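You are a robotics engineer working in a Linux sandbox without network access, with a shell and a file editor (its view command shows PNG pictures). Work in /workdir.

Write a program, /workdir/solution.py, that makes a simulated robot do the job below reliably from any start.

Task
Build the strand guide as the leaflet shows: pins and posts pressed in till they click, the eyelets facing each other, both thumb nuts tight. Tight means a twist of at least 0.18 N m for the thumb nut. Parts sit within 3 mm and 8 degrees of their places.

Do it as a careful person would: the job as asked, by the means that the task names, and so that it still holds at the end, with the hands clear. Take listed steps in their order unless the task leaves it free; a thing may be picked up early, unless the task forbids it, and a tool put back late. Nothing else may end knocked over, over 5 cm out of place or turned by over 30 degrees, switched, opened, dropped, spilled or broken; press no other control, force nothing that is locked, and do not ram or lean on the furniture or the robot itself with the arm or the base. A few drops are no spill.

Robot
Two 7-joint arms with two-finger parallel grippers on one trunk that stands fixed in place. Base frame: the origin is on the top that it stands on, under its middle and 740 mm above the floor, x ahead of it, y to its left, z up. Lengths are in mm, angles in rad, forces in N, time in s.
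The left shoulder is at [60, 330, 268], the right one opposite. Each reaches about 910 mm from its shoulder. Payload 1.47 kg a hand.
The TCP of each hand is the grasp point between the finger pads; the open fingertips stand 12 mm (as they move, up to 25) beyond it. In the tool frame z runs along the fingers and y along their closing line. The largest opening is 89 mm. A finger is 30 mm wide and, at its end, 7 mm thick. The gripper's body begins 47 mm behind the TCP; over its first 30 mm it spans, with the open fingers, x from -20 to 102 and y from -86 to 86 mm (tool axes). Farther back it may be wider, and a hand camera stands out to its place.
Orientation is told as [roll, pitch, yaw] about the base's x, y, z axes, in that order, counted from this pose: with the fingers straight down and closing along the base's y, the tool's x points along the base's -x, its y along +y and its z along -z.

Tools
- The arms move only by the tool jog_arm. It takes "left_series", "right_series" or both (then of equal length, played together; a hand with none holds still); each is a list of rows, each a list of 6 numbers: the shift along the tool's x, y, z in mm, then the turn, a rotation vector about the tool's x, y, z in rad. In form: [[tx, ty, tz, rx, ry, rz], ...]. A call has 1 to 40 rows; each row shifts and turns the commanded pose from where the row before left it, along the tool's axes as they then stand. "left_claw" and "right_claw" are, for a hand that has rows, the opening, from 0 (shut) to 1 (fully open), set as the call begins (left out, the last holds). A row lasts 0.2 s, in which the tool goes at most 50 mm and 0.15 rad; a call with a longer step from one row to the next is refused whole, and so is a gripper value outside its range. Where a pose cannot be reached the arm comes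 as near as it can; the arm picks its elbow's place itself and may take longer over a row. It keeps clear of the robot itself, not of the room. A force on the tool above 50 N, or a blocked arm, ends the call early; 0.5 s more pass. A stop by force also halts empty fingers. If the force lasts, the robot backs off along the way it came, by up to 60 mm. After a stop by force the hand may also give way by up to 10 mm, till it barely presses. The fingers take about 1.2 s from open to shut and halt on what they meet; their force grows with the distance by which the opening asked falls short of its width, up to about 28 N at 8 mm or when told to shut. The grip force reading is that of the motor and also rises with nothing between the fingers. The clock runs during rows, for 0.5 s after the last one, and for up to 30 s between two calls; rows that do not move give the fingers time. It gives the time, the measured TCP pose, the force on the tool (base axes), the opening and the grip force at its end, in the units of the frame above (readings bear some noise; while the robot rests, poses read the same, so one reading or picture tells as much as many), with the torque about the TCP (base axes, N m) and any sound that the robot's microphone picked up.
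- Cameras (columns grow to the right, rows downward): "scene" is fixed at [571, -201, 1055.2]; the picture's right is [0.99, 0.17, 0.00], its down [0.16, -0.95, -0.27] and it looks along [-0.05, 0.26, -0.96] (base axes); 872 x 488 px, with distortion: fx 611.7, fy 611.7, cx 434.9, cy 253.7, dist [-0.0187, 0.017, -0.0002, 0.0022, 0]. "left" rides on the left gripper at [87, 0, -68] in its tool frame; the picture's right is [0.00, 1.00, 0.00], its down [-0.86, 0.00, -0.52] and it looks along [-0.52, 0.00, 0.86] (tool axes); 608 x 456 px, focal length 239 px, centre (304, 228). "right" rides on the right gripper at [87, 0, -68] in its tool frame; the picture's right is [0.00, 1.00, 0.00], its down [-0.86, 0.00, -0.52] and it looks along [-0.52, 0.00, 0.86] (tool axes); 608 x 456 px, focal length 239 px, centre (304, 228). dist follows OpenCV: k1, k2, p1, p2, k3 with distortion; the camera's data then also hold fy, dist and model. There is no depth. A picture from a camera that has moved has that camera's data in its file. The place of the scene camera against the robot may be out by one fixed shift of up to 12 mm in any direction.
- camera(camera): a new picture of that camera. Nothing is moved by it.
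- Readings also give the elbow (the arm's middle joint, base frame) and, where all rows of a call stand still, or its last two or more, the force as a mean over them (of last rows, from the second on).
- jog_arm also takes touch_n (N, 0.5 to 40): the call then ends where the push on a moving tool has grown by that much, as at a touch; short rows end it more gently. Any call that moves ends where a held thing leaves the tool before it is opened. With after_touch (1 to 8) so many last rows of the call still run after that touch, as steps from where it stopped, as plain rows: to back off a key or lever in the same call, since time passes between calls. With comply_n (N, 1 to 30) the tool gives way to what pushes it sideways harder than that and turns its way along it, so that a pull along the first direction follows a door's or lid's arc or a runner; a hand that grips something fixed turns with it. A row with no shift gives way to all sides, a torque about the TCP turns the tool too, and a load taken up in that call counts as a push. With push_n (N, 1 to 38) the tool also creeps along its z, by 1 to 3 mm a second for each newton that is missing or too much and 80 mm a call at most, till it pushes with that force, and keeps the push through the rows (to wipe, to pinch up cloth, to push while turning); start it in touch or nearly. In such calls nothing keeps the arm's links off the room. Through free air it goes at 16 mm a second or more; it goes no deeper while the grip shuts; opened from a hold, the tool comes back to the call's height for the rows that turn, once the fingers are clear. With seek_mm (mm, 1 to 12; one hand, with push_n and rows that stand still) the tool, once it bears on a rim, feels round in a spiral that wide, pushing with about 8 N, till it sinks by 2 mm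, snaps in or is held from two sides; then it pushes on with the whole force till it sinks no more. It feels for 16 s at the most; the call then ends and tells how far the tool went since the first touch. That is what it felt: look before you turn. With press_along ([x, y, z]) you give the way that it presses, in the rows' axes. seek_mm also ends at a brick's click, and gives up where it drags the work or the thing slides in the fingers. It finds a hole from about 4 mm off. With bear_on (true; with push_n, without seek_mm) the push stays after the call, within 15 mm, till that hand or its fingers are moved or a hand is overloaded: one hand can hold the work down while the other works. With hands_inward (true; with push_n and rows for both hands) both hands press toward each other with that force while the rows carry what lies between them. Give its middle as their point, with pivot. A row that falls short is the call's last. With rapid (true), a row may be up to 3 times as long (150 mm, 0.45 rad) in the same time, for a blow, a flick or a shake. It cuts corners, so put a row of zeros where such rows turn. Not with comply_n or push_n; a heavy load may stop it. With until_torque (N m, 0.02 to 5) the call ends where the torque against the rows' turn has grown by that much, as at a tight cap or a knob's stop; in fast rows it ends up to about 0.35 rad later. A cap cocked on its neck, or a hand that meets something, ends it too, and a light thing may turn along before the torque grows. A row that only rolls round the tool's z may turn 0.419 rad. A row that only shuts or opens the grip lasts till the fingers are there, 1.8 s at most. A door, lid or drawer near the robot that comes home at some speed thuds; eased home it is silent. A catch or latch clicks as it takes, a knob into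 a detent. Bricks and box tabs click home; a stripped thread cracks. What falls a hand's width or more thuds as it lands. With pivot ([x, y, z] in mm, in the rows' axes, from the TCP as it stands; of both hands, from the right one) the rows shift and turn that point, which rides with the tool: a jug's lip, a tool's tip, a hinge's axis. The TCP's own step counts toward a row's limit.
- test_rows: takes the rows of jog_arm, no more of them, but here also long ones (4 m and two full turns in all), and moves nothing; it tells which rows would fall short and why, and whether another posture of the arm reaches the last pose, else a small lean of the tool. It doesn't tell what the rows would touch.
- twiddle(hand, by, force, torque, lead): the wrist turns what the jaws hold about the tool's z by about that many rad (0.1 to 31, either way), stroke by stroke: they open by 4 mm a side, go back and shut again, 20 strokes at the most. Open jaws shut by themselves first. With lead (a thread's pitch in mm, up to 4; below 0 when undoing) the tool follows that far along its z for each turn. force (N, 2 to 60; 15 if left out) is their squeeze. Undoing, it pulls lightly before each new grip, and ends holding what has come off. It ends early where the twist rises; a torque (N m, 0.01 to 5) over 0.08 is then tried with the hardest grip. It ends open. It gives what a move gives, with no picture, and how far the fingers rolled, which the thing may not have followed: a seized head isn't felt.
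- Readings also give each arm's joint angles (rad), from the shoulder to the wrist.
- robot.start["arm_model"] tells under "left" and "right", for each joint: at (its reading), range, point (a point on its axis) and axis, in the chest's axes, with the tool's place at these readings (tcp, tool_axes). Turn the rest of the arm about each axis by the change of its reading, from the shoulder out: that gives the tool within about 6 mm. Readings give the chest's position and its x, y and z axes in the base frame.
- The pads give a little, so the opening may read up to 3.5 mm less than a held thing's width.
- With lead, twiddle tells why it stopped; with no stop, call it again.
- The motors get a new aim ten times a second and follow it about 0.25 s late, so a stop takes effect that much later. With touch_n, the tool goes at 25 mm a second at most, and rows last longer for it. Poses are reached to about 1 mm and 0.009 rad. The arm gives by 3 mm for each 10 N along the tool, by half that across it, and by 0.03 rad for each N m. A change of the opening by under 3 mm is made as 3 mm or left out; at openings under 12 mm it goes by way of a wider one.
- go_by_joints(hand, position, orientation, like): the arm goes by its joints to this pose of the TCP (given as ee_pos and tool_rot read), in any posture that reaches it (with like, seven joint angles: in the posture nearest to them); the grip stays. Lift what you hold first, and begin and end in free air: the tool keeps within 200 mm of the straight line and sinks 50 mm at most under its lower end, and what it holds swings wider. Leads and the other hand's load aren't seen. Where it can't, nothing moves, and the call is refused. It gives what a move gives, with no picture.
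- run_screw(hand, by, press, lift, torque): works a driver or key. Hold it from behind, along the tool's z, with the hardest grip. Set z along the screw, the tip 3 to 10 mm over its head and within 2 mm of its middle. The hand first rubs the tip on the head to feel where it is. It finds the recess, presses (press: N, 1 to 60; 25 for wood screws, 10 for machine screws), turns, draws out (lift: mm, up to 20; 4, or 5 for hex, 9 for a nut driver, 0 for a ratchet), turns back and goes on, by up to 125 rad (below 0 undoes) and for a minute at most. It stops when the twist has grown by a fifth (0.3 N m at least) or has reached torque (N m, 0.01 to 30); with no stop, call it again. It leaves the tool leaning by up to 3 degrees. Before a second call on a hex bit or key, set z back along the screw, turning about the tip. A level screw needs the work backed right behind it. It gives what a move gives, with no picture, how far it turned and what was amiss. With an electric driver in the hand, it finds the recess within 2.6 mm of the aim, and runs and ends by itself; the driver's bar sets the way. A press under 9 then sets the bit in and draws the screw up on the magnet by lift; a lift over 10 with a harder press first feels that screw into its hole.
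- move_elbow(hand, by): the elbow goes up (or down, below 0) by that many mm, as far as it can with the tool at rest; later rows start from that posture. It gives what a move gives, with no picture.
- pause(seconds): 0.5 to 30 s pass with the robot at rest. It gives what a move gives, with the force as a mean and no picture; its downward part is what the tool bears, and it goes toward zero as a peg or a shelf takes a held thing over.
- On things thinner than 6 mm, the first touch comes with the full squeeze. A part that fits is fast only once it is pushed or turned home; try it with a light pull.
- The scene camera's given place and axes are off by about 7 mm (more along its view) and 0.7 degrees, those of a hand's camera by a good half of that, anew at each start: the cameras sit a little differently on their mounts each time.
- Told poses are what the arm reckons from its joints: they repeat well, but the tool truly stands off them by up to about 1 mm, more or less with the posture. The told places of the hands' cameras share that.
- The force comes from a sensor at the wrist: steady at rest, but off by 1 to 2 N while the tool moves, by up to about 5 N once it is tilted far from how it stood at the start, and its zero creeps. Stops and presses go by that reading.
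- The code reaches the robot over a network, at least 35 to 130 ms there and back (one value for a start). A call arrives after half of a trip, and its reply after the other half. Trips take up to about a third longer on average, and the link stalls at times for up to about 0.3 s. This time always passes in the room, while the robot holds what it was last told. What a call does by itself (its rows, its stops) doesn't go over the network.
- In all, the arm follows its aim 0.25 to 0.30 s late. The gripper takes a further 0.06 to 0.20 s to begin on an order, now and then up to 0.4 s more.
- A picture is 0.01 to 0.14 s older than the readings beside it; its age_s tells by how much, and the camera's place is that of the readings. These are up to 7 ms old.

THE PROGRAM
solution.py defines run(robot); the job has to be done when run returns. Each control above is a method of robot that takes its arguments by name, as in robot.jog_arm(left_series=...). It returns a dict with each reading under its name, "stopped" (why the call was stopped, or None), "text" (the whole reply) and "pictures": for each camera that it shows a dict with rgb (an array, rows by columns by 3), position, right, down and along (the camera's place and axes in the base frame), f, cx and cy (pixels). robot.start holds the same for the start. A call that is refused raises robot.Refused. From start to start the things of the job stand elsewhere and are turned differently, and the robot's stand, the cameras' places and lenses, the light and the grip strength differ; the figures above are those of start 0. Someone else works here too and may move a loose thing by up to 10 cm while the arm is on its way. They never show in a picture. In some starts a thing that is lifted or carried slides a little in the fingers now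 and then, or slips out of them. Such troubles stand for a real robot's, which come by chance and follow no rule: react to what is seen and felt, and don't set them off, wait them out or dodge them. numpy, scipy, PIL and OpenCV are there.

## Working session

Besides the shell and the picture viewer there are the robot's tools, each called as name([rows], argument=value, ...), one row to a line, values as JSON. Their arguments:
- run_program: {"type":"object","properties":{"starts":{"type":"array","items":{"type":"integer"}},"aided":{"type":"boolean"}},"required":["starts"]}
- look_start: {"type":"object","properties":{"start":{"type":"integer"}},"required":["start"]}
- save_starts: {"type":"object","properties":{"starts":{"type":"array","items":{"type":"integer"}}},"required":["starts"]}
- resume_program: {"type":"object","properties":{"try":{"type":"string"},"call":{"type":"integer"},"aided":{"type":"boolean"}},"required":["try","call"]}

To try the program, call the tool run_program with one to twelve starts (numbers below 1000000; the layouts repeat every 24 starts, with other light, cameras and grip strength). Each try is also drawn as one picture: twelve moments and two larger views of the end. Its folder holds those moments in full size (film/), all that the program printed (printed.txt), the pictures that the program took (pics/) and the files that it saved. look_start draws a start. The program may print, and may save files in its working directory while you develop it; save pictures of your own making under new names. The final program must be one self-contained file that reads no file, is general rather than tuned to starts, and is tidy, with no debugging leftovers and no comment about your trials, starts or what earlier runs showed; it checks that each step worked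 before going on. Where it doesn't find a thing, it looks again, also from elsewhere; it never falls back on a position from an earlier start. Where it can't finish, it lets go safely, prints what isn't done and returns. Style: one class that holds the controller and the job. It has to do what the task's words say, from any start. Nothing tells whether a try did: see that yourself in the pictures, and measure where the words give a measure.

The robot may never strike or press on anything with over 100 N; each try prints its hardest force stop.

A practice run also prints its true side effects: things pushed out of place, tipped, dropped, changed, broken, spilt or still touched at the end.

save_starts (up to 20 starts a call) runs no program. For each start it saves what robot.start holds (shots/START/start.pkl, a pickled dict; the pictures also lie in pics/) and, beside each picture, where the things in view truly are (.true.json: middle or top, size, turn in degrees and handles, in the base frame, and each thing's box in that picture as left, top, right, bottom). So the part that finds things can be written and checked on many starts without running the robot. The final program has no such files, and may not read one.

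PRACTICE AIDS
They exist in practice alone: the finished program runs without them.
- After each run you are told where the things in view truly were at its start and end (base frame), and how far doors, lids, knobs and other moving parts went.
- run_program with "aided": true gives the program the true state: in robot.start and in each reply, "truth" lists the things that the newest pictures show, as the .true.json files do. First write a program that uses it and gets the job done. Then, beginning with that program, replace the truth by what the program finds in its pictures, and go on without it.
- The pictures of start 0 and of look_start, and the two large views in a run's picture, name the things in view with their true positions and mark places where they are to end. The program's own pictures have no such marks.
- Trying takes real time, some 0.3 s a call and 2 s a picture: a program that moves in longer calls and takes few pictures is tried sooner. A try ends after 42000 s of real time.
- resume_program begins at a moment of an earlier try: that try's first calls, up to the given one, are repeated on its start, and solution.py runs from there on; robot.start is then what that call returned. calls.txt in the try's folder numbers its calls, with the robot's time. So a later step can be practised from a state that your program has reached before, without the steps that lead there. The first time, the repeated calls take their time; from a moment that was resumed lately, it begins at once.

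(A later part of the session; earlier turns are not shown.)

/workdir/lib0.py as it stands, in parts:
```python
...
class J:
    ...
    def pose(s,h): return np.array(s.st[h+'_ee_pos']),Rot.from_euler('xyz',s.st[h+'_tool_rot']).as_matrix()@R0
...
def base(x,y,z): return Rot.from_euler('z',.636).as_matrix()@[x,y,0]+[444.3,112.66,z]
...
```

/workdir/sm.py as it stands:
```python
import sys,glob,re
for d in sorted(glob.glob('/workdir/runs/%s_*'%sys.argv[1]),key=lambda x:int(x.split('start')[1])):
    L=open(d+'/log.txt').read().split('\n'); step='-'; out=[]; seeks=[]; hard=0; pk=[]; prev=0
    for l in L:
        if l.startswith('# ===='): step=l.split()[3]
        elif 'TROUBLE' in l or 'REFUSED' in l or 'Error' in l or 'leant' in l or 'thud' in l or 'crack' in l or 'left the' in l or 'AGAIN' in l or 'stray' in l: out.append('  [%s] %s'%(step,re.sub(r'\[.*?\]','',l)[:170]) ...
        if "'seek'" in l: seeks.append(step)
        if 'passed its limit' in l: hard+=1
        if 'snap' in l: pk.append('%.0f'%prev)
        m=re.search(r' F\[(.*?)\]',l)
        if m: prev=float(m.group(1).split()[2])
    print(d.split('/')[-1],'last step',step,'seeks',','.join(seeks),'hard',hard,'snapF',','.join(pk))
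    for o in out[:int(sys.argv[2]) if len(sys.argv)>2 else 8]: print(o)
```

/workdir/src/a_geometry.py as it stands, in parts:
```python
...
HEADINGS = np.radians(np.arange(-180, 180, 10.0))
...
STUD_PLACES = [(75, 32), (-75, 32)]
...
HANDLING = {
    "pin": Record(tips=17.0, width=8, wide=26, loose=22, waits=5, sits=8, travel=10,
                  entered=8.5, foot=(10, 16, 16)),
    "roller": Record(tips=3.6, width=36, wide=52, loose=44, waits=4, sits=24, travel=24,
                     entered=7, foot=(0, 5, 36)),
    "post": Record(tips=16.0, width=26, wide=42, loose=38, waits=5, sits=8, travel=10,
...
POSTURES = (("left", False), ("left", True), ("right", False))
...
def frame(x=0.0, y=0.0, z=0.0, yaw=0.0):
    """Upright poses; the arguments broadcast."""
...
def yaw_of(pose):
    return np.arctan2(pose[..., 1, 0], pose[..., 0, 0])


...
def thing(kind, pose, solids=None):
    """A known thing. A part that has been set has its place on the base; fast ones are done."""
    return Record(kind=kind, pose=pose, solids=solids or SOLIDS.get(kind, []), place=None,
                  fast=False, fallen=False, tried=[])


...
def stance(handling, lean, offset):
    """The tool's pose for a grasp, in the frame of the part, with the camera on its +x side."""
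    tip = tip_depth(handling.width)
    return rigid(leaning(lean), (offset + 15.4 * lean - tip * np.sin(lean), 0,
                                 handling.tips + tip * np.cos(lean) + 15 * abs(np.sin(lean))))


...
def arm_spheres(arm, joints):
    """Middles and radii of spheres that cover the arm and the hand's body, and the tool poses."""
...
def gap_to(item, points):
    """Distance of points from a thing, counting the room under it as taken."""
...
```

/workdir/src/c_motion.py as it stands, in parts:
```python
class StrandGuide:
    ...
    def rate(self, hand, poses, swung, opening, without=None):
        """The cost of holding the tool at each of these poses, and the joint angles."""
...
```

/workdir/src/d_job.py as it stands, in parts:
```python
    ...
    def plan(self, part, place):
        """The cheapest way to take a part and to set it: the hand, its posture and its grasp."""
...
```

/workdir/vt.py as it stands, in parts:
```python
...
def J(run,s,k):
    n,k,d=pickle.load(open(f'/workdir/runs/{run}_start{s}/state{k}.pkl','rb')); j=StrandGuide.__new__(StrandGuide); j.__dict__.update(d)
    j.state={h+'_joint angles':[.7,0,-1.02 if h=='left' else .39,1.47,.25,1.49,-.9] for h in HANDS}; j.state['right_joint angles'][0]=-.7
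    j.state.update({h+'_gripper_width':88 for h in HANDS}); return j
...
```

```bash
cd /workdir; python3 - <<'EOF'
from vt import *
for s in (2,3,5,11,12,0,6,8,10):
    j=J('024',s,16)
    for p in j.parts: p.tried=[]; p.fast=False; p.place=(1,1) if p.seated else None
    part=[p for p in j.parts if p.kind=='nut' and not p.seated][0]
    w=j.plan(part,STUD_PLACES[1]); T=part.pose@w.grasp
    c,q=j.rate(w.hand,T[None],w.swung,42,part); m,r,_=arm_spheres(j.arms[w.hand],q)
    g=(gap_to(j.leaflet,m)-r)[0]
    nut=thing('nut',j.base.pose@frame(-75,32,52.4)); up=frame(z=-5,yaw=HEADINGS)@stance(HANDLING['nut'],0,0)
    o=[]
    for h,sw in POSTURES:
        c2,q2=j.rate(h,nut.pose@up,sw,38,part); m,r,_=arm_spheres(j.arms[h],q2[[c2.argmin()]]); o.append('%s%d c%.1f g%.0f'%(h[0],sw,c2.min(),(gap_to(j.leaflet,m)-r).min()))
    print(s,part.pose[:2,3].round(),w.hand,w.swung,'cost %.1f lean %.2f head %.0f'%(w.cost,np.arcsin(T[2,0]),np.degrees(yaw_of(T))),q[0].round(2),'gap %.0f #%d'%(g.min(),g.argmin()),o)
EOF
```

```text
2 [847. 277.] left True cost 11.3 lean 0.52 head 10 [ 2.97 -1.13 -2.72  1.11 -0.88  0.56  0.77] gap 8 #8 ['l0 c0.0 g74', 'l1 c0.0 g104', 'r0 c0.0 g108']
3 [857. 312.] left True cost 16.8 lean 0.70 head 10 [ 2.97 -1.1  -2.88  1.2  -1.09  0.3   1.01] gap 13 #9 ['l0 c0.0 g45', 'l1 c0.0 g71', 'r0 c0.0 g71']Traceback (most recent call last):
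  File "<stdin>", line 5, in <module>
IndexError: list index out of range
```

```bash
cd /workdir; python3 - <<'EOF'
from vt import *
for s in (11,12,0,6,8,10):
    j=J('024',s,16)
    for p in j.parts: p.tried=[]; p.fast=False; p.place=(1,1) if p.seated else None
    part=[p for p in j.parts if p.kind=='nut' and not p.seated][0]
    w=j.plan(part,STUD_PLACES[1]); T=part.pose@w.grasp
    c,q=j.rate(w.hand,T[None],w.swung,42,part); m,r,_=arm_spheres(j.arms[w.hand],q)
    g=(gap_to(j.leaflet,m)-r)[0]
    print(s,part.pose[:2,3].round(),w.hand,w.swung,'cost %.1f lean %.2f head %.0f'%(w.cost,np.arcsin(T[2,0]),np.degrees(yaw_of(T))),q[0].round(2),'gap %.0f #%d'%(g.min(),g.argmin()))
EOF
```

```text
11 [852. 287.] left True cost 14.9 lean 0.70 head 10 [ 2.97 -1.09 -2.82  1.21 -1.2   0.34  1.1 ] gap 13 #9
12 [856. 312.] left True cost 14.3 lean 0.70 head 10 [ 2.97 -1.09 -2.88  1.21 -1.09  0.29  1.01] gap 17 #8
0 [855. 299.] left True cost 11.1 lean 0.52 head 20 [ 2.97 -1.19 -2.67  0.99 -0.98  0.69  0.94] gap 10 #8
6 [785. 289.] left True cost 3.9 lean 0.26 head 40 [ 2.97 -1.07 -2.65  1.1  -0.76  0.96  1.16] gap 24 #8
8 [565. 318.] left False cost 0.1 lean 0.00 head -90 [ 0.02  0.42 -0.    2.1   0.    0.61 -1.55] gap 94 #0
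10 [766. 296.] left True cost 1.2 lean -0.20 head -140 [ 2.97 -1.   -2.73  1.19 -0.62  0.93 -2.04] gap 36 #8
```

run_program(starts=[3,7,11,9,14,4], aided=true)

```text
start 3: the program ran to its end; ended at 1118 s after 636 calls; force stops 0; side effects: none; picture: runs/027_start3/film.png
truly, at the start (base frame, mm): strand guide base middle [451.0, 139.0, 29.0], turned 30.0 degrees; grooved roller middle [302.0, -280.0, 11.0], turned 44.0 degrees; grooved roller middle [360.0, -225.0, 11.0], turned 44.0 degrees; grooved roller middle [418.0, -170.0, 11.0], turned 44.0 degrees; grooved roller middle [279.0, -198.0, 11.0], turned 44.0 degrees; grooved roller middle [337.0, -143.0, 11.0], turned 44.0 degrees; spacer sleeve middle [793.0, 204.0, 15.0], turned 55.0 degrees; spacer sleeve middle [830.0, 256.0, 15.0], turned 55.0 degrees; roller guard middle [687.0, 318.0, 33.0], turned 55.0 degrees; axle pin middle [174.0, -174.0, 25.0], turned 44.0 degrees; axle pin middle [210.0, -140.0, 25.0], turned 44.0 degrees; axle pin middle [246.0, -106.0, 25.0], turned 44.0 degrees; axle pin middle [283.0, -71.0, 25.0], turned 44.0 degrees; axle pin middle [319.0, -37.0, 25.0], turned 44.0 degrees; eyelet post middle [738.0, 238.0, 22.0], turned 55.0 degrees; thumb nut middle [749.0, 158.0, 12.0], turned 55.0 degrees
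truly, at the end (base frame, mm): strand guide base middle [440.0, 147.0, 29.0], turned 28.0 degrees; grooved roller middle [395.0, 104.0, 31.0], turned 101.0 degrees; grooved roller middle [501.0, 160.0, 31.0], turned 71.0 degrees; grooved roller middle [406.0, 148.0, 31.0], turned -44.0 degrees; grooved roller middle [448.0, 132.0, 31.0], turned 161.0 degrees; grooved roller middle [459.0, 176.0, 31.0], turned 151.0 degrees; spacer sleeve middle [492.0, 210.0, 29.0], turned -37.0 degrees; spacer sleeve middle [359.0, 141.0, 29.0], turned -61.0 degrees; roller guard middle [438.0, 149.0, 52.0], turned 28.0 degrees; axle pin middle [395.0, 105.0, 28.0], turned 121.0 degrees; axle pin middle [448.0, 133.0, 28.0], turned -60.0 degrees; axle pin middle [501.0, 161.0, 28.0], turned 92.0 degrees; axle pin middle [406.0, 148.0, 28.0], turned 172.0 degrees; axle pin middle [459.0, 176.0, 28.0], turned -70.0 degrees; eyelet post middle [534.0, 197.0, 25.0], turned 28.0 degrees; thumb nut middle [492.0, 211.0, 53.0], turned -34.0 degrees
Setback: the roller is not where it was.
t=1118 calls=636

start 7: the program ran to its end; ended at 1195 s after 700 calls; force stops 1, the hardest at 50 N; side effects: none; picture: runs/027_start7/film.png
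truly, at the start (base frame, mm): strand guide base middle [430.0, 141.0, 29.0], turned 46.0 degrees; grooved roller middle [250.0, -268.0, 11.0], turned 31.0 degrees; grooved roller middle [319.0, -227.0, 11.0], turned 31.0 degrees; grooved roller middle [387.0, -186.0, 11.0], turned 31.0 degrees; grooved roller middle [246.0, -183.0, 11.0], turned 31.0 degrees; grooved roller middle [314.0, -142.0, 11.0], turned 31.0 degrees; spacer sleeve middle [769.0, 167.0, 15.0], turned 40.0 degrees; spacer sleeve middle [818.0, 209.0, 15.0], turned 40.0 degrees; roller guard middle [695.0, 305.0, 33.0], turned 40.0 degrees; axle pin middle [148.0, -136.0, 25.0], turned 31.0 degrees; axle pin middle [191.0, -111.0, 25.0], turned 31.0 degrees; axle pin middle [234.0, -85.0, 25.0], turned 31.0 degrees; axle pin middle [277.0, -59.0, 25.0], turned 31.0 degrees; axle pin middle [320.0, -34.0, 25.0], turned 31.0 degrees; eyelet post middle [724.0, 215.0, 22.0], turned 40.0 degrees; thumb nut middle [714.0, 134.0, 12.0], turned 40.0 degrees
truly, at the end (base frame, mm): strand guide base middle [418.0, 147.0, 29.0], turned 46.0 degrees; grooved roller middle [388.0, 92.0, 31.0], turned -24.0 degrees; grooved roller middle [430.0, 135.0, 31.0], turned -142.0 degrees; grooved roller middle [385.0, 137.0, 31.0], turned 57.0 degrees; grooved roller middle [471.0, 179.0, 31.0], turned 56.0 degrees; grooved roller middle [427.0, 180.0, 31.0], turned 158.0 degrees; spacer sleeve middle [446.0, 223.0, 29.0], turned -14.0 degrees; spacer sleeve middle [343.0, 115.0, 29.0], turned -46.0 degrees; roller guard middle [416.0, 149.0, 52.0], turned 46.0 degrees; axle pin middle [388.0, 93.0, 28.0], turned -173.0 degrees; axle pin middle [430.0, 136.0, 28.0], turned -33.0 degrees; axle pin middle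 [471.0, 179.0, 28.0], turned -74.0 degrees; axle pin middle [385.0, 137.0, 28.0], turned -4.0 degrees; eyelet post middle [491.0, 223.0, 25.0], turned -135.0 degrees; thumb nut middle [447.0, 223.0, 53.0], turned 47.0 degrees; eyelet post middle [344.0, 71.0, 25.0], turned 47.0 degrees
Setback: the pin did not click.
Setback: the fingers missed the roller.
t=1195 calls=700

start 11: the program ran to its end; ended at 1232 s after 652 calls; force stops 0; side effects: none; picture: runs/027_start11/film.png
truly, at the start (base frame, mm): strand guide base middle [443.0, 132.0, 29.0], turned 52.0 degrees; grooved roller middle [274.0, -272.0, 11.0], turned 43.0 degrees; grooved roller middle [333.0, -217.0, 11.0], turned 43.0 degrees; grooved roller middle [392.0, -163.0, 11.0], turned 43.0 degrees; grooved roller middle [253.0, -189.0, 11.0], turned 43.0 degrees; grooved roller middle [312.0, -135.0, 11.0], turned 43.0 degrees; spacer sleeve middle [766.0, 194.0, 15.0], turned 43.0 degrees; spacer sleeve middle [813.0, 237.0, 15.0], turned 43.0 degrees; roller guard middle [686.0, 328.0, 33.0], turned 43.0 degrees; axle pin middle [148.0, -164.0, 25.0], turned 43.0 degrees; axle pin middle [184.0, -130.0, 25.0], turned 43.0 degrees; axle pin middle [221.0, -96.0, 25.0], turned 43.0 degrees; axle pin middle [258.0, -62.0, 25.0], turned 43.0 degrees; axle pin middle [295.0, -28.0, 25.0], turned 43.0 degrees; eyelet post middle [720.0, 239.0, 22.0], turned 43.0 degrees; thumb nut middle [713.0, 158.0, 12.0], turned 43.0 degrees
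truly, at the end (base frame, mm): strand guide base middle [424.0, 133.0, 29.0], turned 52.0 degrees; grooved roller middle [400.0, 76.0, 31.0], turned 175.0 degrees; grooved roller middle [474.0, 170.0, 31.0], turned -36.0 degrees; grooved roller middle [393.0, 119.0, 31.0], turned 65.0 degrees; grooved roller middle [437.0, 123.0, 31.0], turned -177.0 degrees; grooved roller middle [430.0, 166.0, 31.0], turned 175.0 degrees; spacer sleeve middle [445.0, 212.0, 29.0], turned -66.0 degrees; spacer sleeve middle [353.0, 93.0, 29.0], turned -76.0 degrees; roller guard middle [422.0, 134.0, 52.0], turned 52.0 degrees; axle pin middle [400.0, 76.0, 28.0], turned -75.0 degrees; axle pin middle [437.0, 123.0, 28.0], turned -53.0 degrees; axle pin middle [474.0, 170.0, 28.0], turned -155.0 degrees; axle pin middle [393.0, 119.0, 28.0], turned -83.0 degrees; axle pin middle [430.0, 166.0, 28.0], turned -45.0 degrees; eyelet post middle [490.0, 216.0, 25.0], turned -127.0 degrees; thumb nut middle [445.0, 211.0, 53.0], turned 87.0 degrees
Setback: the pin did not click.
t=1232 calls=652

start 9: the program ran to its end; ended at 719 s after 521 calls; force stops 0; side effects: sg guard is still touched; picture: runs/027_start9/film.png
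truly, at the start (base frame, mm): strand guide base middle [416.0, 125.0, 29.0], turned 48.0 degrees; grooved roller middle [276.0, -268.0, 11.0], turned 48.0 degrees; grooved roller middle [329.0, -208.0, 11.0], turned 48.0 degrees; grooved roller middle [382.0, -148.0, 11.0], turned 48.0 degrees; grooved roller middle [246.0, -189.0, 11.0], turned 48.0 degrees; grooved roller middle [299.0, -129.0, 11.0], turned 48.0 degrees; spacer sleeve middle [767.0, 209.0, 15.0], turned 48.0 degrees; spacer sleeve middle [810.0, 257.0, 15.0], turned 48.0 degrees; roller guard middle [675.0, 336.0, 33.0], turned 48.0 degrees; axle pin middle [139.0, -174.0, 25.0], turned 48.0 degrees; axle pin middle [172.0, -136.0, 25.0], turned 48.0 degrees; axle pin middle [205.0, -99.0, 25.0], turned 48.0 degrees; axle pin middle [239.0, -61.0, 25.0], turned 48.0 degrees; axle pin middle [272.0, -24.0, 25.0], turned 48.0 degrees; eyelet post middle [717.0, 251.0, 22.0], turned 48.0 degrees; thumb nut middle [717.0, 169.0, 12.0], turned 48.0 degrees
truly, at the end (base frame, mm): strand guide base middle [412.0, 126.0, 29.0], turned 48.0 degrees; grooved roller middle [384.0, 70.0, 31.0], turned -5.0 degrees; grooved roller middle [464.0, 159.0, 31.0], turned 76.0 degrees; grooved roller middle [420.0, 159.0, 31.0], turned -144.0 degrees; grooved roller middle [424.0, 115.0, 31.0], turned -174.0 degrees; grooved roller middle [379.0, 115.0, 31.0], turned -174.0 degrees; spacer sleeve middle [438.0, 204.0, 29.0], turned -164.0 degrees; spacer sleeve middle [337.0, 93.0, 29.0], turned 126.0 degrees; roller guard middle [569.0, 415.0, 435.0], turned 40.0 degrees; axle pin middle [384.0, 71.0, 28.0], turned 5.0 degrees; axle pin middle [424.0, 115.0, 28.0], turned -44.0 degrees; axle pin middle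 [465.0, 160.0, 28.0], turned 103.0 degrees; axle pin middle [380.0, 115.0, 28.0], turned 174.0 degrees; axle pin middle [420.0, 159.0, 28.0], turned -74.0 degrees; eyelet post middle [483.0, 205.0, 25.0], turned 50.0 degrees; thumb nut middle [717.0, 170.0, 12.0], turned 48.0 degrees
Setback: the hand cannot get over its place.
Setback: no hand can look at [412. 127.   0.].
Setback: no hand can look at [412. 127.   0.].
Setback: no hand can look at [412. 127.   0.].
Setback: no hand can look at [412. 127.   0.].
Setback: no hand can look at [412. 127.   0.].
Stopped: the guard could not be set. Not done: guard, nut, nut.
t=719 calls=521

start 14: the program ran to its end; ended at 1177 s after 737 calls; force stops 0; side effects: none; picture: runs/027_start14/film.png
truly, at the start (base frame, mm): strand guide base middle [422.0, 122.0, 29.0], turned 45.0 degrees; grooved roller middle [269.0, -287.0, 11.0], turned 33.0 degrees; grooved roller middle [336.0, -244.0, 11.0], turned 33.0 degrees; grooved roller middle [403.0, -201.0, 11.0], turned 33.0 degrees; grooved roller middle [262.0, -203.0, 11.0], turned 33.0 degrees; grooved roller middle [329.0, -159.0, 11.0], turned 33.0 degrees; spacer sleeve middle [762.0, 197.0, 15.0], turned 40.0 degrees; spacer sleeve middle [812.0, 238.0, 15.0], turned 39.0 degrees; roller guard middle [689.0, 337.0, 33.0], turned 39.0 degrees; axle pin middle [162.0, -159.0, 25.0], turned 33.0 degrees; axle pin middle [204.0, -132.0, 25.0], turned 33.0 degrees; axle pin middle [247.0, -105.0, 25.0], turned 33.0 degrees; axle pin middle [289.0, -78.0, 25.0], turned 33.0 degrees; axle pin middle [331.0, -51.0, 25.0], turned 33.0 degrees; eyelet post middle [721.0, 244.0, 22.0], turned 42.0 degrees; thumb nut middle [708.0, 164.0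, 12.0], turned 40.0 degrees
truly, at the end (base frame, mm): strand guide base middle [419.0, 123.0, 29.0], turned 45.0 degrees; grooved roller middle [268.0, -287.0, 11.0], turned 33.0 degrees; grooved roller middle [336.0, -244.0, 11.0], turned 33.0 degrees; grooved roller middle [403.0, -201.0, 11.0], turned 33.0 degrees; grooved roller middle [262.0, -203.0, 11.0], turned 33.0 degrees; grooved roller middle [329.0, -159.0, 11.0], turned 33.0 degrees; spacer sleeve middle [762.0, 197.0, 15.0], turned 40.0 degrees; spacer sleeve middle [812.0, 238.0, 15.0], turned 39.0 degrees; roller guard middle [689.0, 337.0, 33.0], turned 39.0 degrees; axle pin middle [430.0, 112.0, 29.0], turned 57.0 degrees; axle pin middle [474.0, 154.0, 28.0], turned -22.0 degrees; axle pin middle [331.0, -7.0, 17.0], turned -32.0 degrees; axle pin middle [387.0, 113.0, 28.0], turned -53.0 degrees; axle pin middle [429.0, 156.0, 28.0], turned 137.0 degrees; eyelet post middle [721.0, 244.0, 22.0], turned 42.0 degrees; thumb nut middle [708.0, 164.0, 12.0], turned 40.0 degrees
Setback: the pin has left the fingers.
Setback: the pin is not where it was.
Setback: the pin did not click.
Setback: no loose pin is in sight.
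Setback: no loose pin is in sight.
Setback: no loose pin is in sight.
Setback: no loose pin is in sight.
Setback: no loose pin is in sight.
Setback: no loose pin is in sight.
Stopped: the pin could not be set. Not done: pin, roller, roller, roller, roller, roller, post, post, sleeve, sleeve, guard, nut, nut.
t=1177 calls=737

start 4: the program ran to its end; ended at 543 s after 406 calls; force stops 1, the hardest at 82 N; side effects: none; picture: runs/027_start4/film.png
truly, at the start (base frame, mm): strand guide base middle [348.0, 120.0, 29.0], turned 53.0 degrees; grooved roller middle [198.0, -284.0, 11.0], turned 40.0 degrees; grooved roller middle [259.0, -233.0, 11.0], turned 40.0 degrees; grooved roller middle [321.0, -182.0, 11.0], turned 40.0 degrees; grooved roller middle [180.0, -201.0, 11.0], turned 40.0 degrees; grooved roller middle [242.0, -150.0, 11.0], turned 40.0 degrees; spacer sleeve middle [701.0, 172.0, 15.0], turned 37.0 degrees; spacer sleeve middle [752.0, 211.0, 15.0], turned 37.0 degrees; roller guard middle [635.0, 314.0, 33.0], turned 37.0 degrees; axle pin middle [77.0, -170.0, 25.0], turned 40.0 degrees; axle pin middle [115.0, -138.0, 25.0], turned 40.0 degrees; axle pin middle [154.0, -106.0, 25.0], turned 40.0 degrees; axle pin middle [192.0, -74.0, 25.0], turned 40.0 degrees; axle pin middle [231.0, -42.0, 25.0], turned 40.0 degrees; eyelet post middle [660.0, 223.0, 22.0], turned 37.0 degrees; thumb nut middle [645.0, 143.0, 12.0], turned 37.0 degrees
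truly, at the end (base frame, mm): strand guide base middle [341.0, 123.0, 29.0], turned 52.0 degrees; grooved roller middle [198.0, -285.0, 11.0], turned 40.0 degrees; grooved roller middle [259.0, -234.0, 11.0], turned 40.0 degrees; grooved roller middle [309.0, 110.0, 32.0], turned 62.0 degrees; grooved roller middle [180.0, -202.0, 11.0], turned 40.0 degrees; grooved roller middle [346.0, 157.0, 31.0], turned 172.0 degrees; spacer sleeve middle [701.0, 172.0, 15.0], turned 37.0 degrees; spacer sleeve middle [752.0, 211.0, 15.0], turned 37.0 degrees; roller guard middle [635.0, 314.0, 33.0], turned 37.0 degrees; axle pin middle [317.0, 65.0, 29.0], turned 41.0 degrees; axle pin middle [354.0, 113.0, 29.0], turned -67.0 degrees; axle pin middle [391.0, 160.0, 28.0], turned 132.0 degrees; axle pin middle [309.0, 109.0, 29.0], turned 83.0 degrees; axle pin middle [346.0, 157.0, 28.0], turned -39.0 degrees; eyelet post middle [660.0, 223.0, 22.0], turned 37.0 degrees; thumb nut middle [645.0, 143.0, 12.0], turned 37.0 degrees
Setback: the pin did not click.
Setback: the hand cannot get over its place.
Setback: the hand cannot get over its place.
Setback: the hand cannot get over its place.
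Setback: the hand cannot get over its place.
Setback: the hand cannot get over its place.
Setback: the hand cannot get over its place.
Stopped: the roller could not be set. Not done: roller, roller, roller, post, post, sleeve, sleeve, guard, nut, nut.
t=543 calls=406
```

```bash
cd /workdir; python3 sm.py 027 10; grep -n -B22 -A8 "passed its limit" runs/027_start4/log.txt | cut -c1-230
```

```text
027_start3 last step 16 seeks 11 hard 0 snapF 15,14,16,13,11,22,24
  [6] # TROUBLE the roller is not where it was
027_start4 last step 7 seeks 3 hard 1 snapF 42,33,16,-0,11
  [0] # TROUBLE the pin did not click
  [3] 220 go_by_joints REFUSED it found no way there; nothing moved
  [4] 237 go_by_joints REFUSED it found no way there; nothing moved
  [4] 239 go_by_joints REFUSED it found no way there; nothing moved
  [7] 338 go_by_joints REFUSED it found no way there; nothing moved
  [7] 340 go_by_joints REFUSED it found no way there; nothing moved
  [7] 342 go_by_joints REFUSED it found no way there; nothing moved
  [7] # TROUBLE the hand cannot get over its place
  [7] 350 go_by_joints REFUSED it found no way there; nothing moved
  [7] 352 go_by_joints REFUSED it found no way there; nothing moved
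027_start7 last step 16 seeks 9,10,11 hard 1 snapF 26,25,24,18,46,19,27
  [4] # TROUBLE the pin did not click
  [8] # TROUBLE the fingers missed the roller
027_start9 last step 14 seeks  hard 0 snapF 18,11,25,16,19,22,20
  [14] 496 690s go_by l   F w20.0  stopped (left hand): the arm was blocked (hand on something outside) the left wrist leant on something, up to 32 N
  [14] # TROUBLE the hand cannot get over its place
  [14] 500 695s go_by l   F w20.0  stopped (left hand): the arm was blocked (hand on something outside) the left wrist leant on something, up to 48 N
  [14] # TROUBLE no hand can look at 
  [14] 504 699s go_by l   F w20.0  stopped (left hand): the arm was blocked (hand on something outside) the left wrist leant on something, up to 82 N | hardest press of base, tr
  [14] # TROUBLE no hand can look at 
  [14] 508 703s go_by l   F w20.0  stopped (left hand): the arm was blocked the left wrist leant on something, up to 14 N | hardest press of base, trunk or arm so far: 46 N
  [14] # TROUBLE no hand can look at 
  [14] 512 708s go_by l   F w20.0  stopped (left hand): the arm was blocked (hand on something outside) the left wrist leant on something, up to 53 N | hardest press of base, tr
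  [14] # TROUBLE no hand can look at 
027_start11 last step 16 seeks 0,1,8 hard 0 snapF 13,9,14,45,10,27,26
  [3] # TROUBLE the pin did not click
  [4] 246 go_by_joints REFUSED it found no way there; nothing moved
027_start14 last step 4 seeks  hard 0 snapF 22,16,18,45
  [2] 125 180s go_by r   F w0.0  stopped (right hand): the held thing left the tool heard: thud
  [2] # TROUBLE the pin has left the fingers
  [3] # TROUBLE the pin is not where it was
  [3] # TROUBLE the pin did not click
  [4] # TROUBLE no loose pin is in sight
  [4] # TROUBLE no loose pin is in sight
  [4] # TROUBLE no loose pin is in sight
  [4] # TROUBLE no loose pin is in sight
  [4] # TROUBLE no loose pin is in sight
  [4] # TROUBLE no loose pin is in sight
165-144 205s jog_a l  [319.5 104.4  57.7] F[-1.   1.4 10.6] w8.0   
166-145 206s jog_a l  [319.5 104.3  57.1] F[-2.7  2.7 14.7] w8.0   
167-146 207s jog_a l  [319.5 104.4  56.2] F[-2.8  1.4 20.1] w8.0   
168-147 208s jog_a l  [317.3 106.1  56.4] F[ 4.1 -1.8 -3. ] w8.0   
169-148 209s jog_a l  [317.7 106.   56.4] F[-1.1 -1.6  3.7] w8.0   
170-149 210s jog_a l  [317.6 106.   56.4] F[ 1.1 -1.3 -2.7] w8.0   
171-150 211s jog_a l  [317.8 105.8  56.5] F[-1.3  2.   1.1] w8.0   
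172-151 212s jog_a l {'claw': 0.25} [318.3 105.4  56.8] F[-0.1  0.   0.1] w21.7   
173-152 214s jog_a l  [317.9 105.3 130.8] F[ 0.  -0.1  0. ] w21.7   
174-153 215s jog_a l {'claw': 0.0} [317.9 105.3 130.7] F[ 0.   0.1 -0.1] w0.0   
175-154 218s go_by l  [315.7 104.4 130.4] F[-0.2  0.2  0. ] w0.0 [0.75, -0.29, -0.03, 2.64, -0.01, 0.79, -1.47]  
176-155 219s pause l  [316.2 104.4 130.2] F[ 0.1  0.2 -0.1] w0.0   
177-156 camera left
178-# base True base(346.2 120.0 0.0 52.9° f0.37) true-est [-0.2 -0.   0. ] tilt 0 yaw 53.0
179-157 221s jog_a l  [314.8 105.9  87.7] F[ 0.  -0.1 -0.1] w0.0   
180-158 223s jog_a l {'touch': 4} [315.5 105.6  76.6] F[-0.2  0.4  1.2] w0.0  stopped in row 8 (left hand): F changed by as much as was asked 
181-159 224s jog_a l  [315.6 105.5  76.7] F[-1.2  0.7  6.9] w0.0   
182-160 225s jog_a l  [316.3 104.9  76.6] F[-0.6  0.2 11.8] w0.0   
183-161 226s jog_a l  [317.2 104.   76.4] F[-0.3  1.6 17.4] w0.0   
184-162 227s jog_a l  [317.8 103.8  76.1] F[-3.   1.3 23.9] w0.0   
185-163 228s jog_a l  [317.8 103.9  76. ] F[-2.2  1.3 27.3] w0.0   
186-164 229s jog_a l  [317.9 103.4  75.9] F[-1.8  2.5 32.8] w0.0   
187:165 230s jog_a l  [316.7 103.7  73.4] F[-0.3  0.7  2.1] w0.0  stopped in row 2 (left hand): F passed its limit at 82 N (the readings are from after the stop) heard: snap
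188-166 231s jog_a l  [316.1 105.1 129.7] F[-0.3  0.   0.2] w0.0   
189-167 camera left
190-# base True base(346.2 119.9 0.0 52.9° f0.37) true-est [-0.2  0.1  0. ] tilt 0 yaw 53.0
191-# confirm pin(314.9 105.9 8.0 52.9° f0.47) true-est [ 1.1 -0.9  1. ] tilt 7 yaw 83.0 
192-# ==== step 2 pin (60, -16.5) after call 167
193-# plan pin(153.2 -107.5 5.0 0.0° f0.60) left False cost 5.9 lean 0.26 head -180
194-168 233s jog_a l {'claw': 0.29} [316.  105.  129.4] F[-0.2  0.   0.4] w26.0   
195-169 236s go_by l  [ 156.  -107.1  129.9] F[-0.3  0.3  0.3] w26.0 [1.2, 0.12, 0.05, 2.2, 0.3, 0.93, -2.09]  
```

```bash
cd /workdir; awk '/==== step 0 /,/==== step 2 /' runs/027_start4/log.txt | grep -v "^#.*base\|camera\|pause" | cut -c1-170 | sed -n '1,62p'; grep confirm runs/027_start4/log.txt; for s in 7 11 14; do grep -B16 -A1 "did not click" runs/027_start$s/log.txt | cut -c1-150 | head -18; done
```

```text
# ==== step 0 pin (30, 16.5) after call 46
# plan pin(229.5 -44.1 5.0 0.0° f0.44) right False cost 3.7 lean -0.20 head 20
47 88s jog_a r {'claw': 0.29} [ 256.  -208.8  194.3] F[ 0.5  0.  -0.3] w26.4   
48 92s go_by r  [230.8 -43.6 130.4] F[ 0.2 -0.1 -0.5] w26.4 [0.91, -0.19, 0.06, 2.52, 0.15, 0.98, 0.52]  
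50 94s jog_a r  [231.1 -43.8  91.5] F[ 0.4 -0.1 -0.6] w26.4   
52 95s jog_a r  [233.9 -41.6  79.3] F[ 0.2 -0.1 -0.6] w26.4   
53 96s jog_a r {'touch': 8} [233.5 -41.8  64.5] F[ 0.3 -0.3 -0.1] w26.4 [0.91, -0.02, 0.07, 2.57, 0.17, 0.76, 0.49]  
54 98s jog_a r {'touch': 8} [233.8 -42.   49.3] F[ 0.3  0.1 -0.3] w26.4 [0.9, 0.02, 0.07, 2.58, 0.17, 0.7, 0.48]  
55 99s jog_a r {'claw': 0.0} [233.7 -42.   49.3] F[ 0.   0.  -0.3] w8.0   
56 101s jog_a r  [233.9 -41.4 130.1] F[ 0.2  0.1 -0.7] w8.0   
57 104s go_by r  [354.  152.2 129.8] F[-0.1  0.1 -0.5] w8.0 [0.97, 0.37, -0.01, 1.88, 0.26, 0.83, 1.78]  
60 106s jog_a r  [353.7 151.5  74. ] F[ 0.3  0.2 -0.6] w8.0   
62 108s jog_a r  [353.2 152.   67. ] F[ 0.3  0.1 -0.7] w8.0   
# load pin(352.8 153.2 29.7 -76.4° f0.46) true-est [-0.7  0.9  0.3] tilt 0 yaw -37.0
# feed level 52.3
63 109s jog_a r {'touch': 4} [353.9 151.7  60.1] F[ 0.4 -0.2  0.2] w8.0  stopped in row 6 (right hand): F changed by as much as was asked 
64 110s jog_a r  [353.9 151.6  60.1] F[0.9 0.1 3. ] w8.0   
65 111s jog_a r  [354.1 151.7  59.3] F[-1.  -2.3  6.2] w8.0   
66 112s jog_a r  [353.9 151.5  59. ] F[ 0.3 -1.3  7. ] w8.0   
67 114s jog_a r  [353.8 151.6  58.8] F[-0.8 -1.4  9.8] w8.0   
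68 114s jog_a r  [353.7 151.5  58.5] F[-0.7 -1.6 12.7] w8.0   
69 116s jog_a r  [353.8 151.5  57. ] F[-1.6 -3.3 16.2] w8.0   
70 116s jog_a r  [353.7 151.5  56.5] F[-1.3 -1.5 19.3] w8.0   
71 118s jog_a r  [352.7 149.8  56.7] F[4.  6.4 1.8] w8.0   
72 119s jog_a r  [352.9 150.3  56.7] F[0.5 0.3 4. ] w8.0   
73 120s jog_a r  [352.8 150.2  56.7] F[2.5 2.8 0. ] w8.0   
74 121s jog_a r  [353.  150.5  56.7] F[0.3 0.2 2. ] w8.0   
75 122s jog_a r {'claw': 0.25} [353.  150.7  55.7] F[-0.2  0.4 -0.6] w21.7   
76 124s jog_a r  [353.4 150.5 129.9] F[ 0.  -0.2 -0.6] w21.7   
77 125s jog_a r {'claw': 0.0} [353.3 150.6 129.6] F[-0.1 -0.2 -0.8] w0.0   
78 126s go_by r  [352.3 153.9 130.3] F[ 0.  -0.3 -0.4] w0.0 [1.0, 0.42, 0.03, 1.78, -0.01, 0.95, 0.97]  
81 129s jog_a r  [351.8 152.6  87.8] F[ 0.2 -0.3 -0.4] w0.0   
82 131s jog_a r {'touch': 4} [352.3 153.3  77. ] F[0.1 0.  0.4] w0.0  stopped in row 9 (right hand): F changed by as much as was asked 
83 132s jog_a r  [352.  153.3  77. ] F[-0.3 -0.9  4.3] w0.0   
84 133s jog_a r  [352.7 154.4  76.9] F[-0.4 -0.8  8.1] w0.0   
85 134s jog_a r  [352.9 154.7  76.8] F[-0.7 -1.5 12.2] w0.0   
86 136s jog_a r  [352.7 155.2  76.6] F[-0.5 -1.8 16.2] w0.0   
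87 136s jog_a r  [352.9 155.7  76.4] F[-0.6 -0.9 18.5] w0.0   
88 138s jog_a r  [352.8 156.2  76.2] F[-1.6 -1.9 22.9] w0.0   
89 138s jog_a r  [352.7 156.6  76. ] F[-1.7 -2.7 27. ] w0.0   
90 140s jog_a r  [352.7 156.8  75.9] F[-2.6 -2.5 31. ] w0.0   
91 141s jog_a r  [352.5 157.   75.8] F[-1.4 -2.1 34.4] w0.0   
92 142s jog_a r  [352.2 157.2  75.7] F[-1.8 -3.  38.5] w0.0   
93 143s jog_a r  [351.9 157.5  75.6] F[-1.6 -2.2 42. ] w0.0   
94 144s jog_a r  [348.3 149.8  73.1] F[ 2.7  3.4 11.2] w0.0   heard: snap
95 145s jog_a r  [348.1 149.3  73.3] F[2.2 2.3 5.3] w0.0   
96 146s jog_a r  [347.4 148.6  72.9] F[0.6 1.2 2.4] w0.0   
97 147s jog_a r  [347.2 148.4  72.9] F[ 0.4 -0.2  2.4] w0.0   
98 148s jog_a r  [347.4 148.6 130.7] F[ 0.4  0.1 -0.8] w0.0   
# TROUBLE the pin did not click
99 149s jog_a l  [560.3 430.3 450.1] F[ 0.   0.1 -0.4] w88.7   
100 150s jog_a r  [347.4 148.6 130.4] F[ 0.3  0.2 -0.6] w0.0   
101 153s go_by r  [ 559.5 -430.2  450.6] F[ 0.4  0.  -0.5] w0.0 [-0.5, 0.01, 0.2, 1.46, 0.23, 1.49, -0.9]  
103 157s go_by l  [292.8 119.1 184.5] F[ 0.3  0.4 -0.3] w88.7 [0.86, -0.7, 0.03, 2.85, -0.39, 0.78, 1.14]  
106 161s jog_a l {'claw': 0.0} [292.7 118.9 184.3] F[ 0.   0.4 -0.3] w0.0   
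107 162s go_by l  [352.8 153.2 130. ] F[-0.1 -0.1  0. ] w0.0 [0.53, -0.28, 0.01, 2.64, 0.01, 0.79, 0.78]  
110 165s jog_a l  [352.4 152.9  87.9] F[0.2 0.  0.2] w0.0   
111 167s jog_a l {'touch': 4} [352.2 152.4  73. ] F[0.1 0.3 0.4] w0.0  stopped in row 11 (left hand): F changed by as much as was asked 
112 168s jog_a l  [353.1 152.1  72.9] F[-1.2  1.   6.5] w0.0   
113 169s jog_a l  [354.  151.9  72.7] F[-1.1  1.3 12.2] w0.0   
114 170s jog_a l  [354.3 151.9  72.6] F[-1.9  1.5 16.4] w0.0   
115 171s jog_a l  [354.7 152.   72.5] F[-1.6  1.3 22. ] w0.0   
# confirm pin(352.2 152.5 8.0 53.7° f0.46) true-est [-1.2  1.5  1. ] tilt 5 yaw -37.0 
# confirm pin(314.9 105.9 8.0 52.9° f0.47) true-est [ 1.1 -0.9  1. ] tilt 7 yaw 83.0 
# confirm pin(393.1 159.0 8.0 53.5° f0.43) true-est [-0.1  0.   0. ] tilt 1 yaw 133.0 
# confirm pin(356.7 110.7 8.0 53.6° f0.63) true-est [-0.7  0.3  1. ] tilt 2 yaw -66.0 
# confirm pin(317.8 64.7 8.0 52.4° f0.57) true-est [-0.8  0.3  1. ] tilt 2 yaw 41.0 
# confirm roller(346.9 156.3 24.0 52.4° f0.68) true-est [-0.9  0.7  0. ] tilt 1 yaw 172.0 
# confirm roller(309.7 108.6 24.0 52.4° f0.74) true-est [-0.7  1.4  1. ] tilt 1 yaw 62.0 
# base True base(428.6 138.7 0.0 46.3° f0.40) true-est [-0.6  0.3  0. ] tilt 0 yaw 46.0
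222 295s jog_a r  [399.4  83.7  87.7] F[0.  0.1 0. ] w0.0   
223 297s jog_a r {'touch': 4} [399.7  84.3  77. ] F[0.  0.1 0.9] w0.0  stopped in row 9 (right hand): F changed by as much as was asked 
224 298s jog_a r  [400.   84.8  77.1] F[-1.1 -1.2  5.5] w0.0   
225 299s jog_a r  [400.   85.2  77. ] F[-0.3 -0.3  9.2] w0.0   
226 300s jog_a r  [400.7  86.4  76.9] F[-0.8 -0.8 12.9] w0.0   
227 301s jog_a r  [401.3  86.9  76.8] F[-0.8 -0.7 17. ] w0.0   
228 302s jog_a r  [401.4  87.2  76.7] F[-1.8 -1.1 20.4] w0.0   
229 303s jog_a r  [401.3  87.8  76.3] F[-1.4 -1.4 24.4] w0.0   
230 304s jog_a r  [401.2  88.1  76.2] F[-1.7 -0.6 28.4] w0.0   
231 305s jog_a r  [401.1  88.4  76.1] F[-3.3 -2.4 33.6] w0.0   
232 306s jog_a r  [400.7  88.7  75.9] F[-2.9 -1.9 37.5] w0.0   
233 307s jog_a r  [399.8  89.5  75.4] F[-2.8 -0.4 40.2] w0.0   
234 308s jog_a r  [399.7  89.5  75.4] F[-3.  -2.2 45.6] w0.0   
235 309s jog_a r  [396.2  83.8  72.8] F[-0.5 -0.8  1.7] w0.0  stopped in row 2 (right hand): F passed its limit at 50 N (the readings are from after t
236 311s jog_a r  [395.2  82.5 129.9] F[0.5 0.1 0.1] w0.0   
# TROUBLE the pin did not click
237 312s jog_a l  [559.7 429.9 449.7] F[-0.1  0.4 -0.7] w88.8   
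191 303s jog_a r  [454.3 116.6  76.1] F[-1.  -1.4 11.6] w0.0   
192 304s jog_a r  [454.4 116.7  76.1] F[-1.6 -1.1 15.6] w0.0   
193 305s jog_a r  [454.6 116.9  75.9] F[-1.9 -1.8 19.6] w0.0   
194 306s jog_a r  [454.5 117.   75.8] F[-1.  -0.9 21.2] w0.0   
195 307s jog_a r  [454.7 117.1  75.6] F[-2.6 -2.6 26. ] w0.0   
196 308s jog_a r  [454.7 117.3  75.5] F[-1.5 -2.  29.1] w0.0   
197 309s jog_a r  [454.6 117.4  75.4] F[-2.1 -2.6 33.4] w0.0   
198 310s jog_a r  [454.5 117.4  75.4] F[-1.8 -1.1 36.8] w0.0   
199 312s jog_a r  [454.3 117.9  74.9] F[-2.4 -2.3 41.1] w0.0   
200 313s jog_a r  [454.3 118.   74.8] F[-2.9 -2.8 45.1] w0.0   
201 314s jog_a r  [449.6 110.9  72.2] F[ 4.5  3.8 12.2] w0.0   heard: snap
202 315s jog_a r  [448.7 110.2  72.4] F[2.8 1.6 6.7] w0.0   
203 316s jog_a r  [448.6 110.1  72.5] F[1.6 0.9 3.1] w0.0   
204 317s jog_a r  [448.5 110.1  72.6] F[0.8 0.2 2.9] w0.0   
205 318s jog_a r  [447.9 109.6  72.4] F[ 0.4 -0.1  0.4] w0.0   
206 320s jog_a r  [449.  109.3 130.9] F[-0.2 -0.1 -0.6] w0.0   
# TROUBLE the pin did not click
207 321s jog_a l  [560.2 430.1 450.4] F[ 0.5 -0.4 -0.2] w88.8   
353 534s jog_a l  [430.1 112.4  87.8] F[-0.3  0.   0. ] w0.0   
354 536s jog_a l {'touch': 4} [430.8 111.9  77.4] F[-0.4 -0.4  0.5] w0.0  stopped in row 8 (left hand): F changed by as much as was asked 
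355 537s jog_a l  [431.3 111.3  77.4] F[-1.6  0.3  5.9] w0.0   
356 538s jog_a l  [432.3 111.   77.4] F[-1.4 -0.4 10.1] w0.0   
357 539s jog_a l  [432.8 110.8  77.2] F[-2.4  2.1 16. ] w0.0   
358 540s jog_a l  [432.9 110.9  77.1] F[-1.8  1.2 18.8] w0.0   
359 541s jog_a l  [433.2 111.   76.9] F[-1.6  1.5 23.3] w0.0   
360 542s jog_a l  [434.1 111.5  76.3] F[-1.5  2.4 27.9] w0.0   
361 544s jog_a l  [434.3 111.7  74.8] F[-1.5  2.4 30.8] w0.0   
362 544s jog_a l  [434.4 111.8  74.7] F[-3.8  1.9 35.8] w0.0   
363 546s jog_a l  [434.4 111.9  74.6] F[-4.3  2.5 40.8] w0.0   
364 547s jog_a l  [434.4 112.1  74.5] F[-2.9  1.3 45.2] w0.0   
365 548s jog_a l  [425.9 116.2  74.4] F[ 2.4 -3.3  8.1] w0.0   heard: snap
366 549s jog_a l  [424.6 117.1  73.9] F[ 0.8 -1.3  4.3] w0.0   
367 550s jog_a l  [423.8 117.1  74.2] F[0.8 1.  2.5] w0.0   
368 551s jog_a l  [423.4 117.6 130.4] F[-0.6 -0.2 -0.2] w0.0   
# TROUBLE the pin did not click
369 552s jog_a l  [423.3 117.5 130.1] F[-0.6 -0.2 -0.3] w0.0   
```

```bash
cd /workdir; awk '/==== step 7 /,0' runs/027_start4/log.txt | cut -c1-170 | head -36; grep -B3 -A3 "REFUSED" runs/027_start4/log.txt | head -24 | cut -c1-170; grep survey runs/027_start9/log.txt | cut -c1-200; awk '/==== step 14 /,0' runs/027_start9/log.txt | cut -c1-220 | head -22
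```

```text
# ==== step 7 roller (60, -16.5) after call 336
# plan roller(180.4 -202.2 4.0 0.0° f0.78) left False cost 6.8 lean 0.26 head -180
337 457s jog_a l {'claw': 0.59} [310.1 109.  130.1] F[ 0.   0.2 -0.2] w52.1   
338 go_by_joints REFUSED it found no way there; nothing moved
339 459s go_by l  [284.9 -52.8 146.6] F[ 0.2  0.5 -0.1] w52.1 [0.91, 0.05, 0.08, 2.22, 0.15, 0.92, -0.9]  
340 go_by_joints REFUSED it found no way there; nothing moved
341 461s go_by l  [ 242.8 -132.6  142.2] F[0.3 0.2 0. ] w52.1 [1.04, 0.24, 0.08, 2.0, 0.2, 0.98, -1.46]  
342 go_by_joints REFUSED it found no way there; nothing moved
# TROUBLE the hand cannot get over its place
343 462s jog_a l  [ 243.1 -132.3  142.1] F[0.2 0.2 0.1] w52.1   
344 463s jog_a r  [ 559.4 -429.9  450.1] F[ 0.2  0.5 -0.5] w0.0   
345 467s go_by l  [286.3 122.6 184.9] F[ 0.4  0.4 -0.2] w52.1 [0.87, -0.74, 0.04, 2.87, -0.38, 0.8, 1.14]  
346 468s pause l  [286.3 122.3 185. ] F[ 0.3  0.5 -0.2] w52.1   
347 469s jog_a l {'claw': 1.0} [286.3 122.3 185. ] F[ 0.1  0.3 -0.3] w88.7   
348 camera left
# base True base(341.3 122.4 0.0 52.4° f0.37) true-est [-0.3  0.6  0. ] tilt 0 yaw 52.0
# plan roller(180.4 -202.2 4.0 0.0° f0.78) left False cost 6.8 lean 0.26 head -180
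349 472s jog_a l {'claw': 0.59} [286.3 122.3 184.9] F[ 0.5  0.5 -0.4] w52.1   
350 go_by_joints REFUSED it found no way there; nothing moved
351 474s go_by l  [264.6 -39.  195. ] F[ 0.3  0.1 -0.2] w52.1 [1.05, -0.16, 0.03, 2.33, -0.04, 0.92, -0.45]  
352 go_by_joints REFUSED it found no way there; nothing moved
353 476s go_by l  [ 232.3 -124.4  171.6] F[ 0.2  0.1 -0.1] w52.1 [1.09, 0.13, 0.08, 2.06, 0.11, 0.98, -1.24]  
354 go_by_joints REFUSED it found no way there; nothing moved
# TROUBLE the hand cannot get over its place
355 477s jog_a l  [ 232.3 -124.4  171.5] F[0.  0.  0.1] w52.1   
356 478s jog_a r  [ 559.5 -429.8  450.1] F[ 0.1  0.5 -0.6] w0.0   
357 482s go_by l  [286.7 122.6 184.8] F[ 0.4  0.8 -0.9] w52.1 [0.87, -0.73, 0.03, 2.87, -0.39, 0.8, 1.15]  
358 483s pause l  [286.4 122.4 184.9] F[ 0.5  0.4 -0.2] w52.1   
359 484s jog_a l {'claw': 1.0} [286.4 122.4 184.8] F[0.4 0.4 0. ] w88.7   
360 camera left
# base True base(341.3 122.3 0.0 52.3° f0.37) true-est [-0.3  0.7  0. ] tilt 0 yaw 52.0
# plan roller(180.4 -202.2 4.0 0.0° f0.78) left False cost 6.8 lean 0.26 head -180
361 487s jog_a l {'claw': 0.59} [286.4 122.4 184.9] F[ 0.4  0.4 -0.2] w52.1   
362 go_by_joints REFUSED it found no way there; nothing moved
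363 490s go_by l  [265.1 -38.9 195.2] F[ 0.2 -0.2  0. ] w52.1 [1.05, -0.16, 0.04, 2.32, -0.05, 0.92, -0.45]  
364 go_by_joints REFUSED it found no way there; nothing moved
217 297s jog_a l {'touch': 8} [ 119.4 -140.4   51.3] F[ 0.  -0.1  0.3] w26.0 [1.2, 0.46, 0.06, 1.99, 0.51, 1.01, -2.4]  
218 298s jog_a l {'claw': 0.0} [ 119.4 -140.2   51.2] F[0.1 0.8 0.2] w8.0   
219 300s jog_a l  [ 120.3 -140.3  130.2] F[-0.1  0.   0.1] w8.0   
220 go_by_joints REFUSED it found no way there; nothing moved
221 304s go_by l  [254.9 -16.9 115.2] F[0. 0. 0.] w8.0 [1.11, 0.15, -0.03, 2.17, -0.03, 1.13, 0.01]  
222 307s go_by l  [355.6 107.  129.9] F[ 0.1  0.9 -0.3] w8.0 [0.75, -0.02, 0.14, 2.4, -0.54, 1.07, 2.34]  
223 308s pause l  [355.6 107.1 129.8] F[ 0.2  0.8 -0.3] w8.0   
--
# ==== step 4 pin (-60, -16.5) after call 235
# plan pin(77.2 -171.8 5.0 0.0° f0.55) left False cost 10.3 lean 0.70 head -180
236 333s jog_a l {'claw': 0.29} [355.7 109.  130.2] F[0.3 0.4 0. ] w25.6   
237 go_by_joints REFUSED it found no way there; nothing moved
238 336s go_by l  [232.3 -29.9 109. ] F[ 0.2 -0.2  0.6] w25.6 [0.94, 0.18, 0.13, 2.15, 0.08, 1.14, 0.04]  
239 go_by_joints REFUSED it found no way there; nothing moved
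240 338s go_by l  [ 159.2 -102.2  114.2] F[-0.1  0.1  0.1] w25.6 [1.03, 0.29, 0.14, 2.03, 0.38, 1.17, -1.1]  
241 340s go_by l  [  81.8 -172.4  130.1] F[0.2 0.3 0.1] w25.6 [1.21, 0.39, 0.06, 1.91, 0.7, 1.19, -2.26]  
242 342s pause l  [  81.9 -172.2  130.3] F[0.2 0.2 0.3] w25.6   
--
# ==== step 7 roller (60, -16.5) after call 336
# plan roller(180.4 -202.2 4.0 0.0° f0.78) left False cost 6.8 lean 0.26 head -180
337 457s jog_a l {'claw': 0.59} [310.1 109.  130.1] F[ 0.   0.2 -0.2] w52.1   
338 go_by_joints REFUSED it found no way there; nothing moved
339 459s go_by l  [284.9 -52.8 146.6] F[ 0.2  0.5 -0.1] w52.1 [0.91, 0.05, 0.08, 2.22, 0.15, 0.92, -0.9]  
340 go_by_joints REFUSED it found no way there; nothing moved
# survey lying leaflet(426.9 252.4 0.0 16.8° f0.55) base(415.9 125.2 0.0 48.2° f0.35) tray(723.2 294.0 0.0 48.0° f0.45) tray(267.7 -155.9 0.0 48.1° f0.41) rack(205.0 -98.9 0.0 47.9° f0.00) rack(739.1 
# ==== step 14 guard (0, 0) after call 483
# plan guard(675.8 335.4 20.0 48.2° f0.61) left False cost 4.8 lean -0.20 head 8
484 674s jog_a l {'claw': 0.45} [336.5  90.9 129.4] F[-0.8 -0.3  0.6] w39.6   
485 675s go_by l  [352.5  74.5 224.3] F[-0.7  0.1  0.9] w39.6 [0.76, -0.43, 0.08, 2.54, -0.33, 0.83, 1.91]  
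486 678s go_by l  [684.2 344.  285.1] F[-0.9 -0.5  0.4] w39.6 [-0.03, 0.5, -0.0, 1.22, 0.02, 1.38, 0.1]  
487 679s go_by l  [668.3 344.  129.6] F[-0.5 -0.1  0.4] w39.6 [-0.03, 0.75, -0.0, 1.22, 0.02, 1.38, 0.1]  
488 680s pause l  [668.3 344.  130.2] F[-0.6  0.  -0.3] w39.6   
489 681s jog_a l  [668.6 343.7  98.2] F[-0.5  0.   0.2] w39.6   
490 camera left
491 683s jog_a l  [669.7 342.6  86.5] F[-0.7 -0.2  0.1] w39.6   
492 684s jog_a l {'touch': 8} [669.9 342.9  71.1] F[-0.3  0.   0.1] w39.6 [-0.03, 0.81, 0.0, 1.28, 0.01, 1.25, 0.06]  
493 686s jog_a l {'touch': 8} [670.2 342.6  56.8] F[-0.8  0.1 -0.1] w39.6 [-0.03, 0.83, 0.0, 1.29, 0.01, 1.22, 0.06]  
494 687s jog_a l {'claw': 0.0} [670.3 342.6  56.8] F[-0.4  0.   0.2] w20.0   
495 689s jog_a l  [669.8 343.1 129.6] F[-0.8 -0.3 -2.7] w20.0   
496 690s go_by l  [468.2 148.9 141.7] F[ 2.8 -0.7 -0.6] w20.0 [0.34, 0.17, 0.04, 2.06, 0.1, 1.1, 0.44] stopped (left hand): the arm was blocked (hand on something outside) the left wrist leant on something, up to 32 N
497 692s pause l  [468.5 148.7 141.4] F[ 2.6 -1.1 -0.3] w20.0   
# TROUBLE the hand cannot get over its place
498 693s jog_a l  [468.5 148.7 141.4] F[ 2.5 -1.2 -0.4] w20.0   
499 694s jog_a r  [ 559.8 -430.3  450.2] F[-0.7 -0.1  0.7] w44.9   
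500 695s go_by l  [457.6 144.1 161. ] F[ 2.6 -2.4 -0.8] w20.0 [0.36, 0.08, 0.05, 2.12, 0.06, 1.08, 0.49] stopped (left hand): the arm was blocked (hand on something outside) the left wrist leant on something, up to 48 N
501 696s pause l  [458.3 144.2 162.4] F[ 2.6 -1.5  0. ] w20.0   
# TROUBLE no hand can look at [412. 127.   0.]
```

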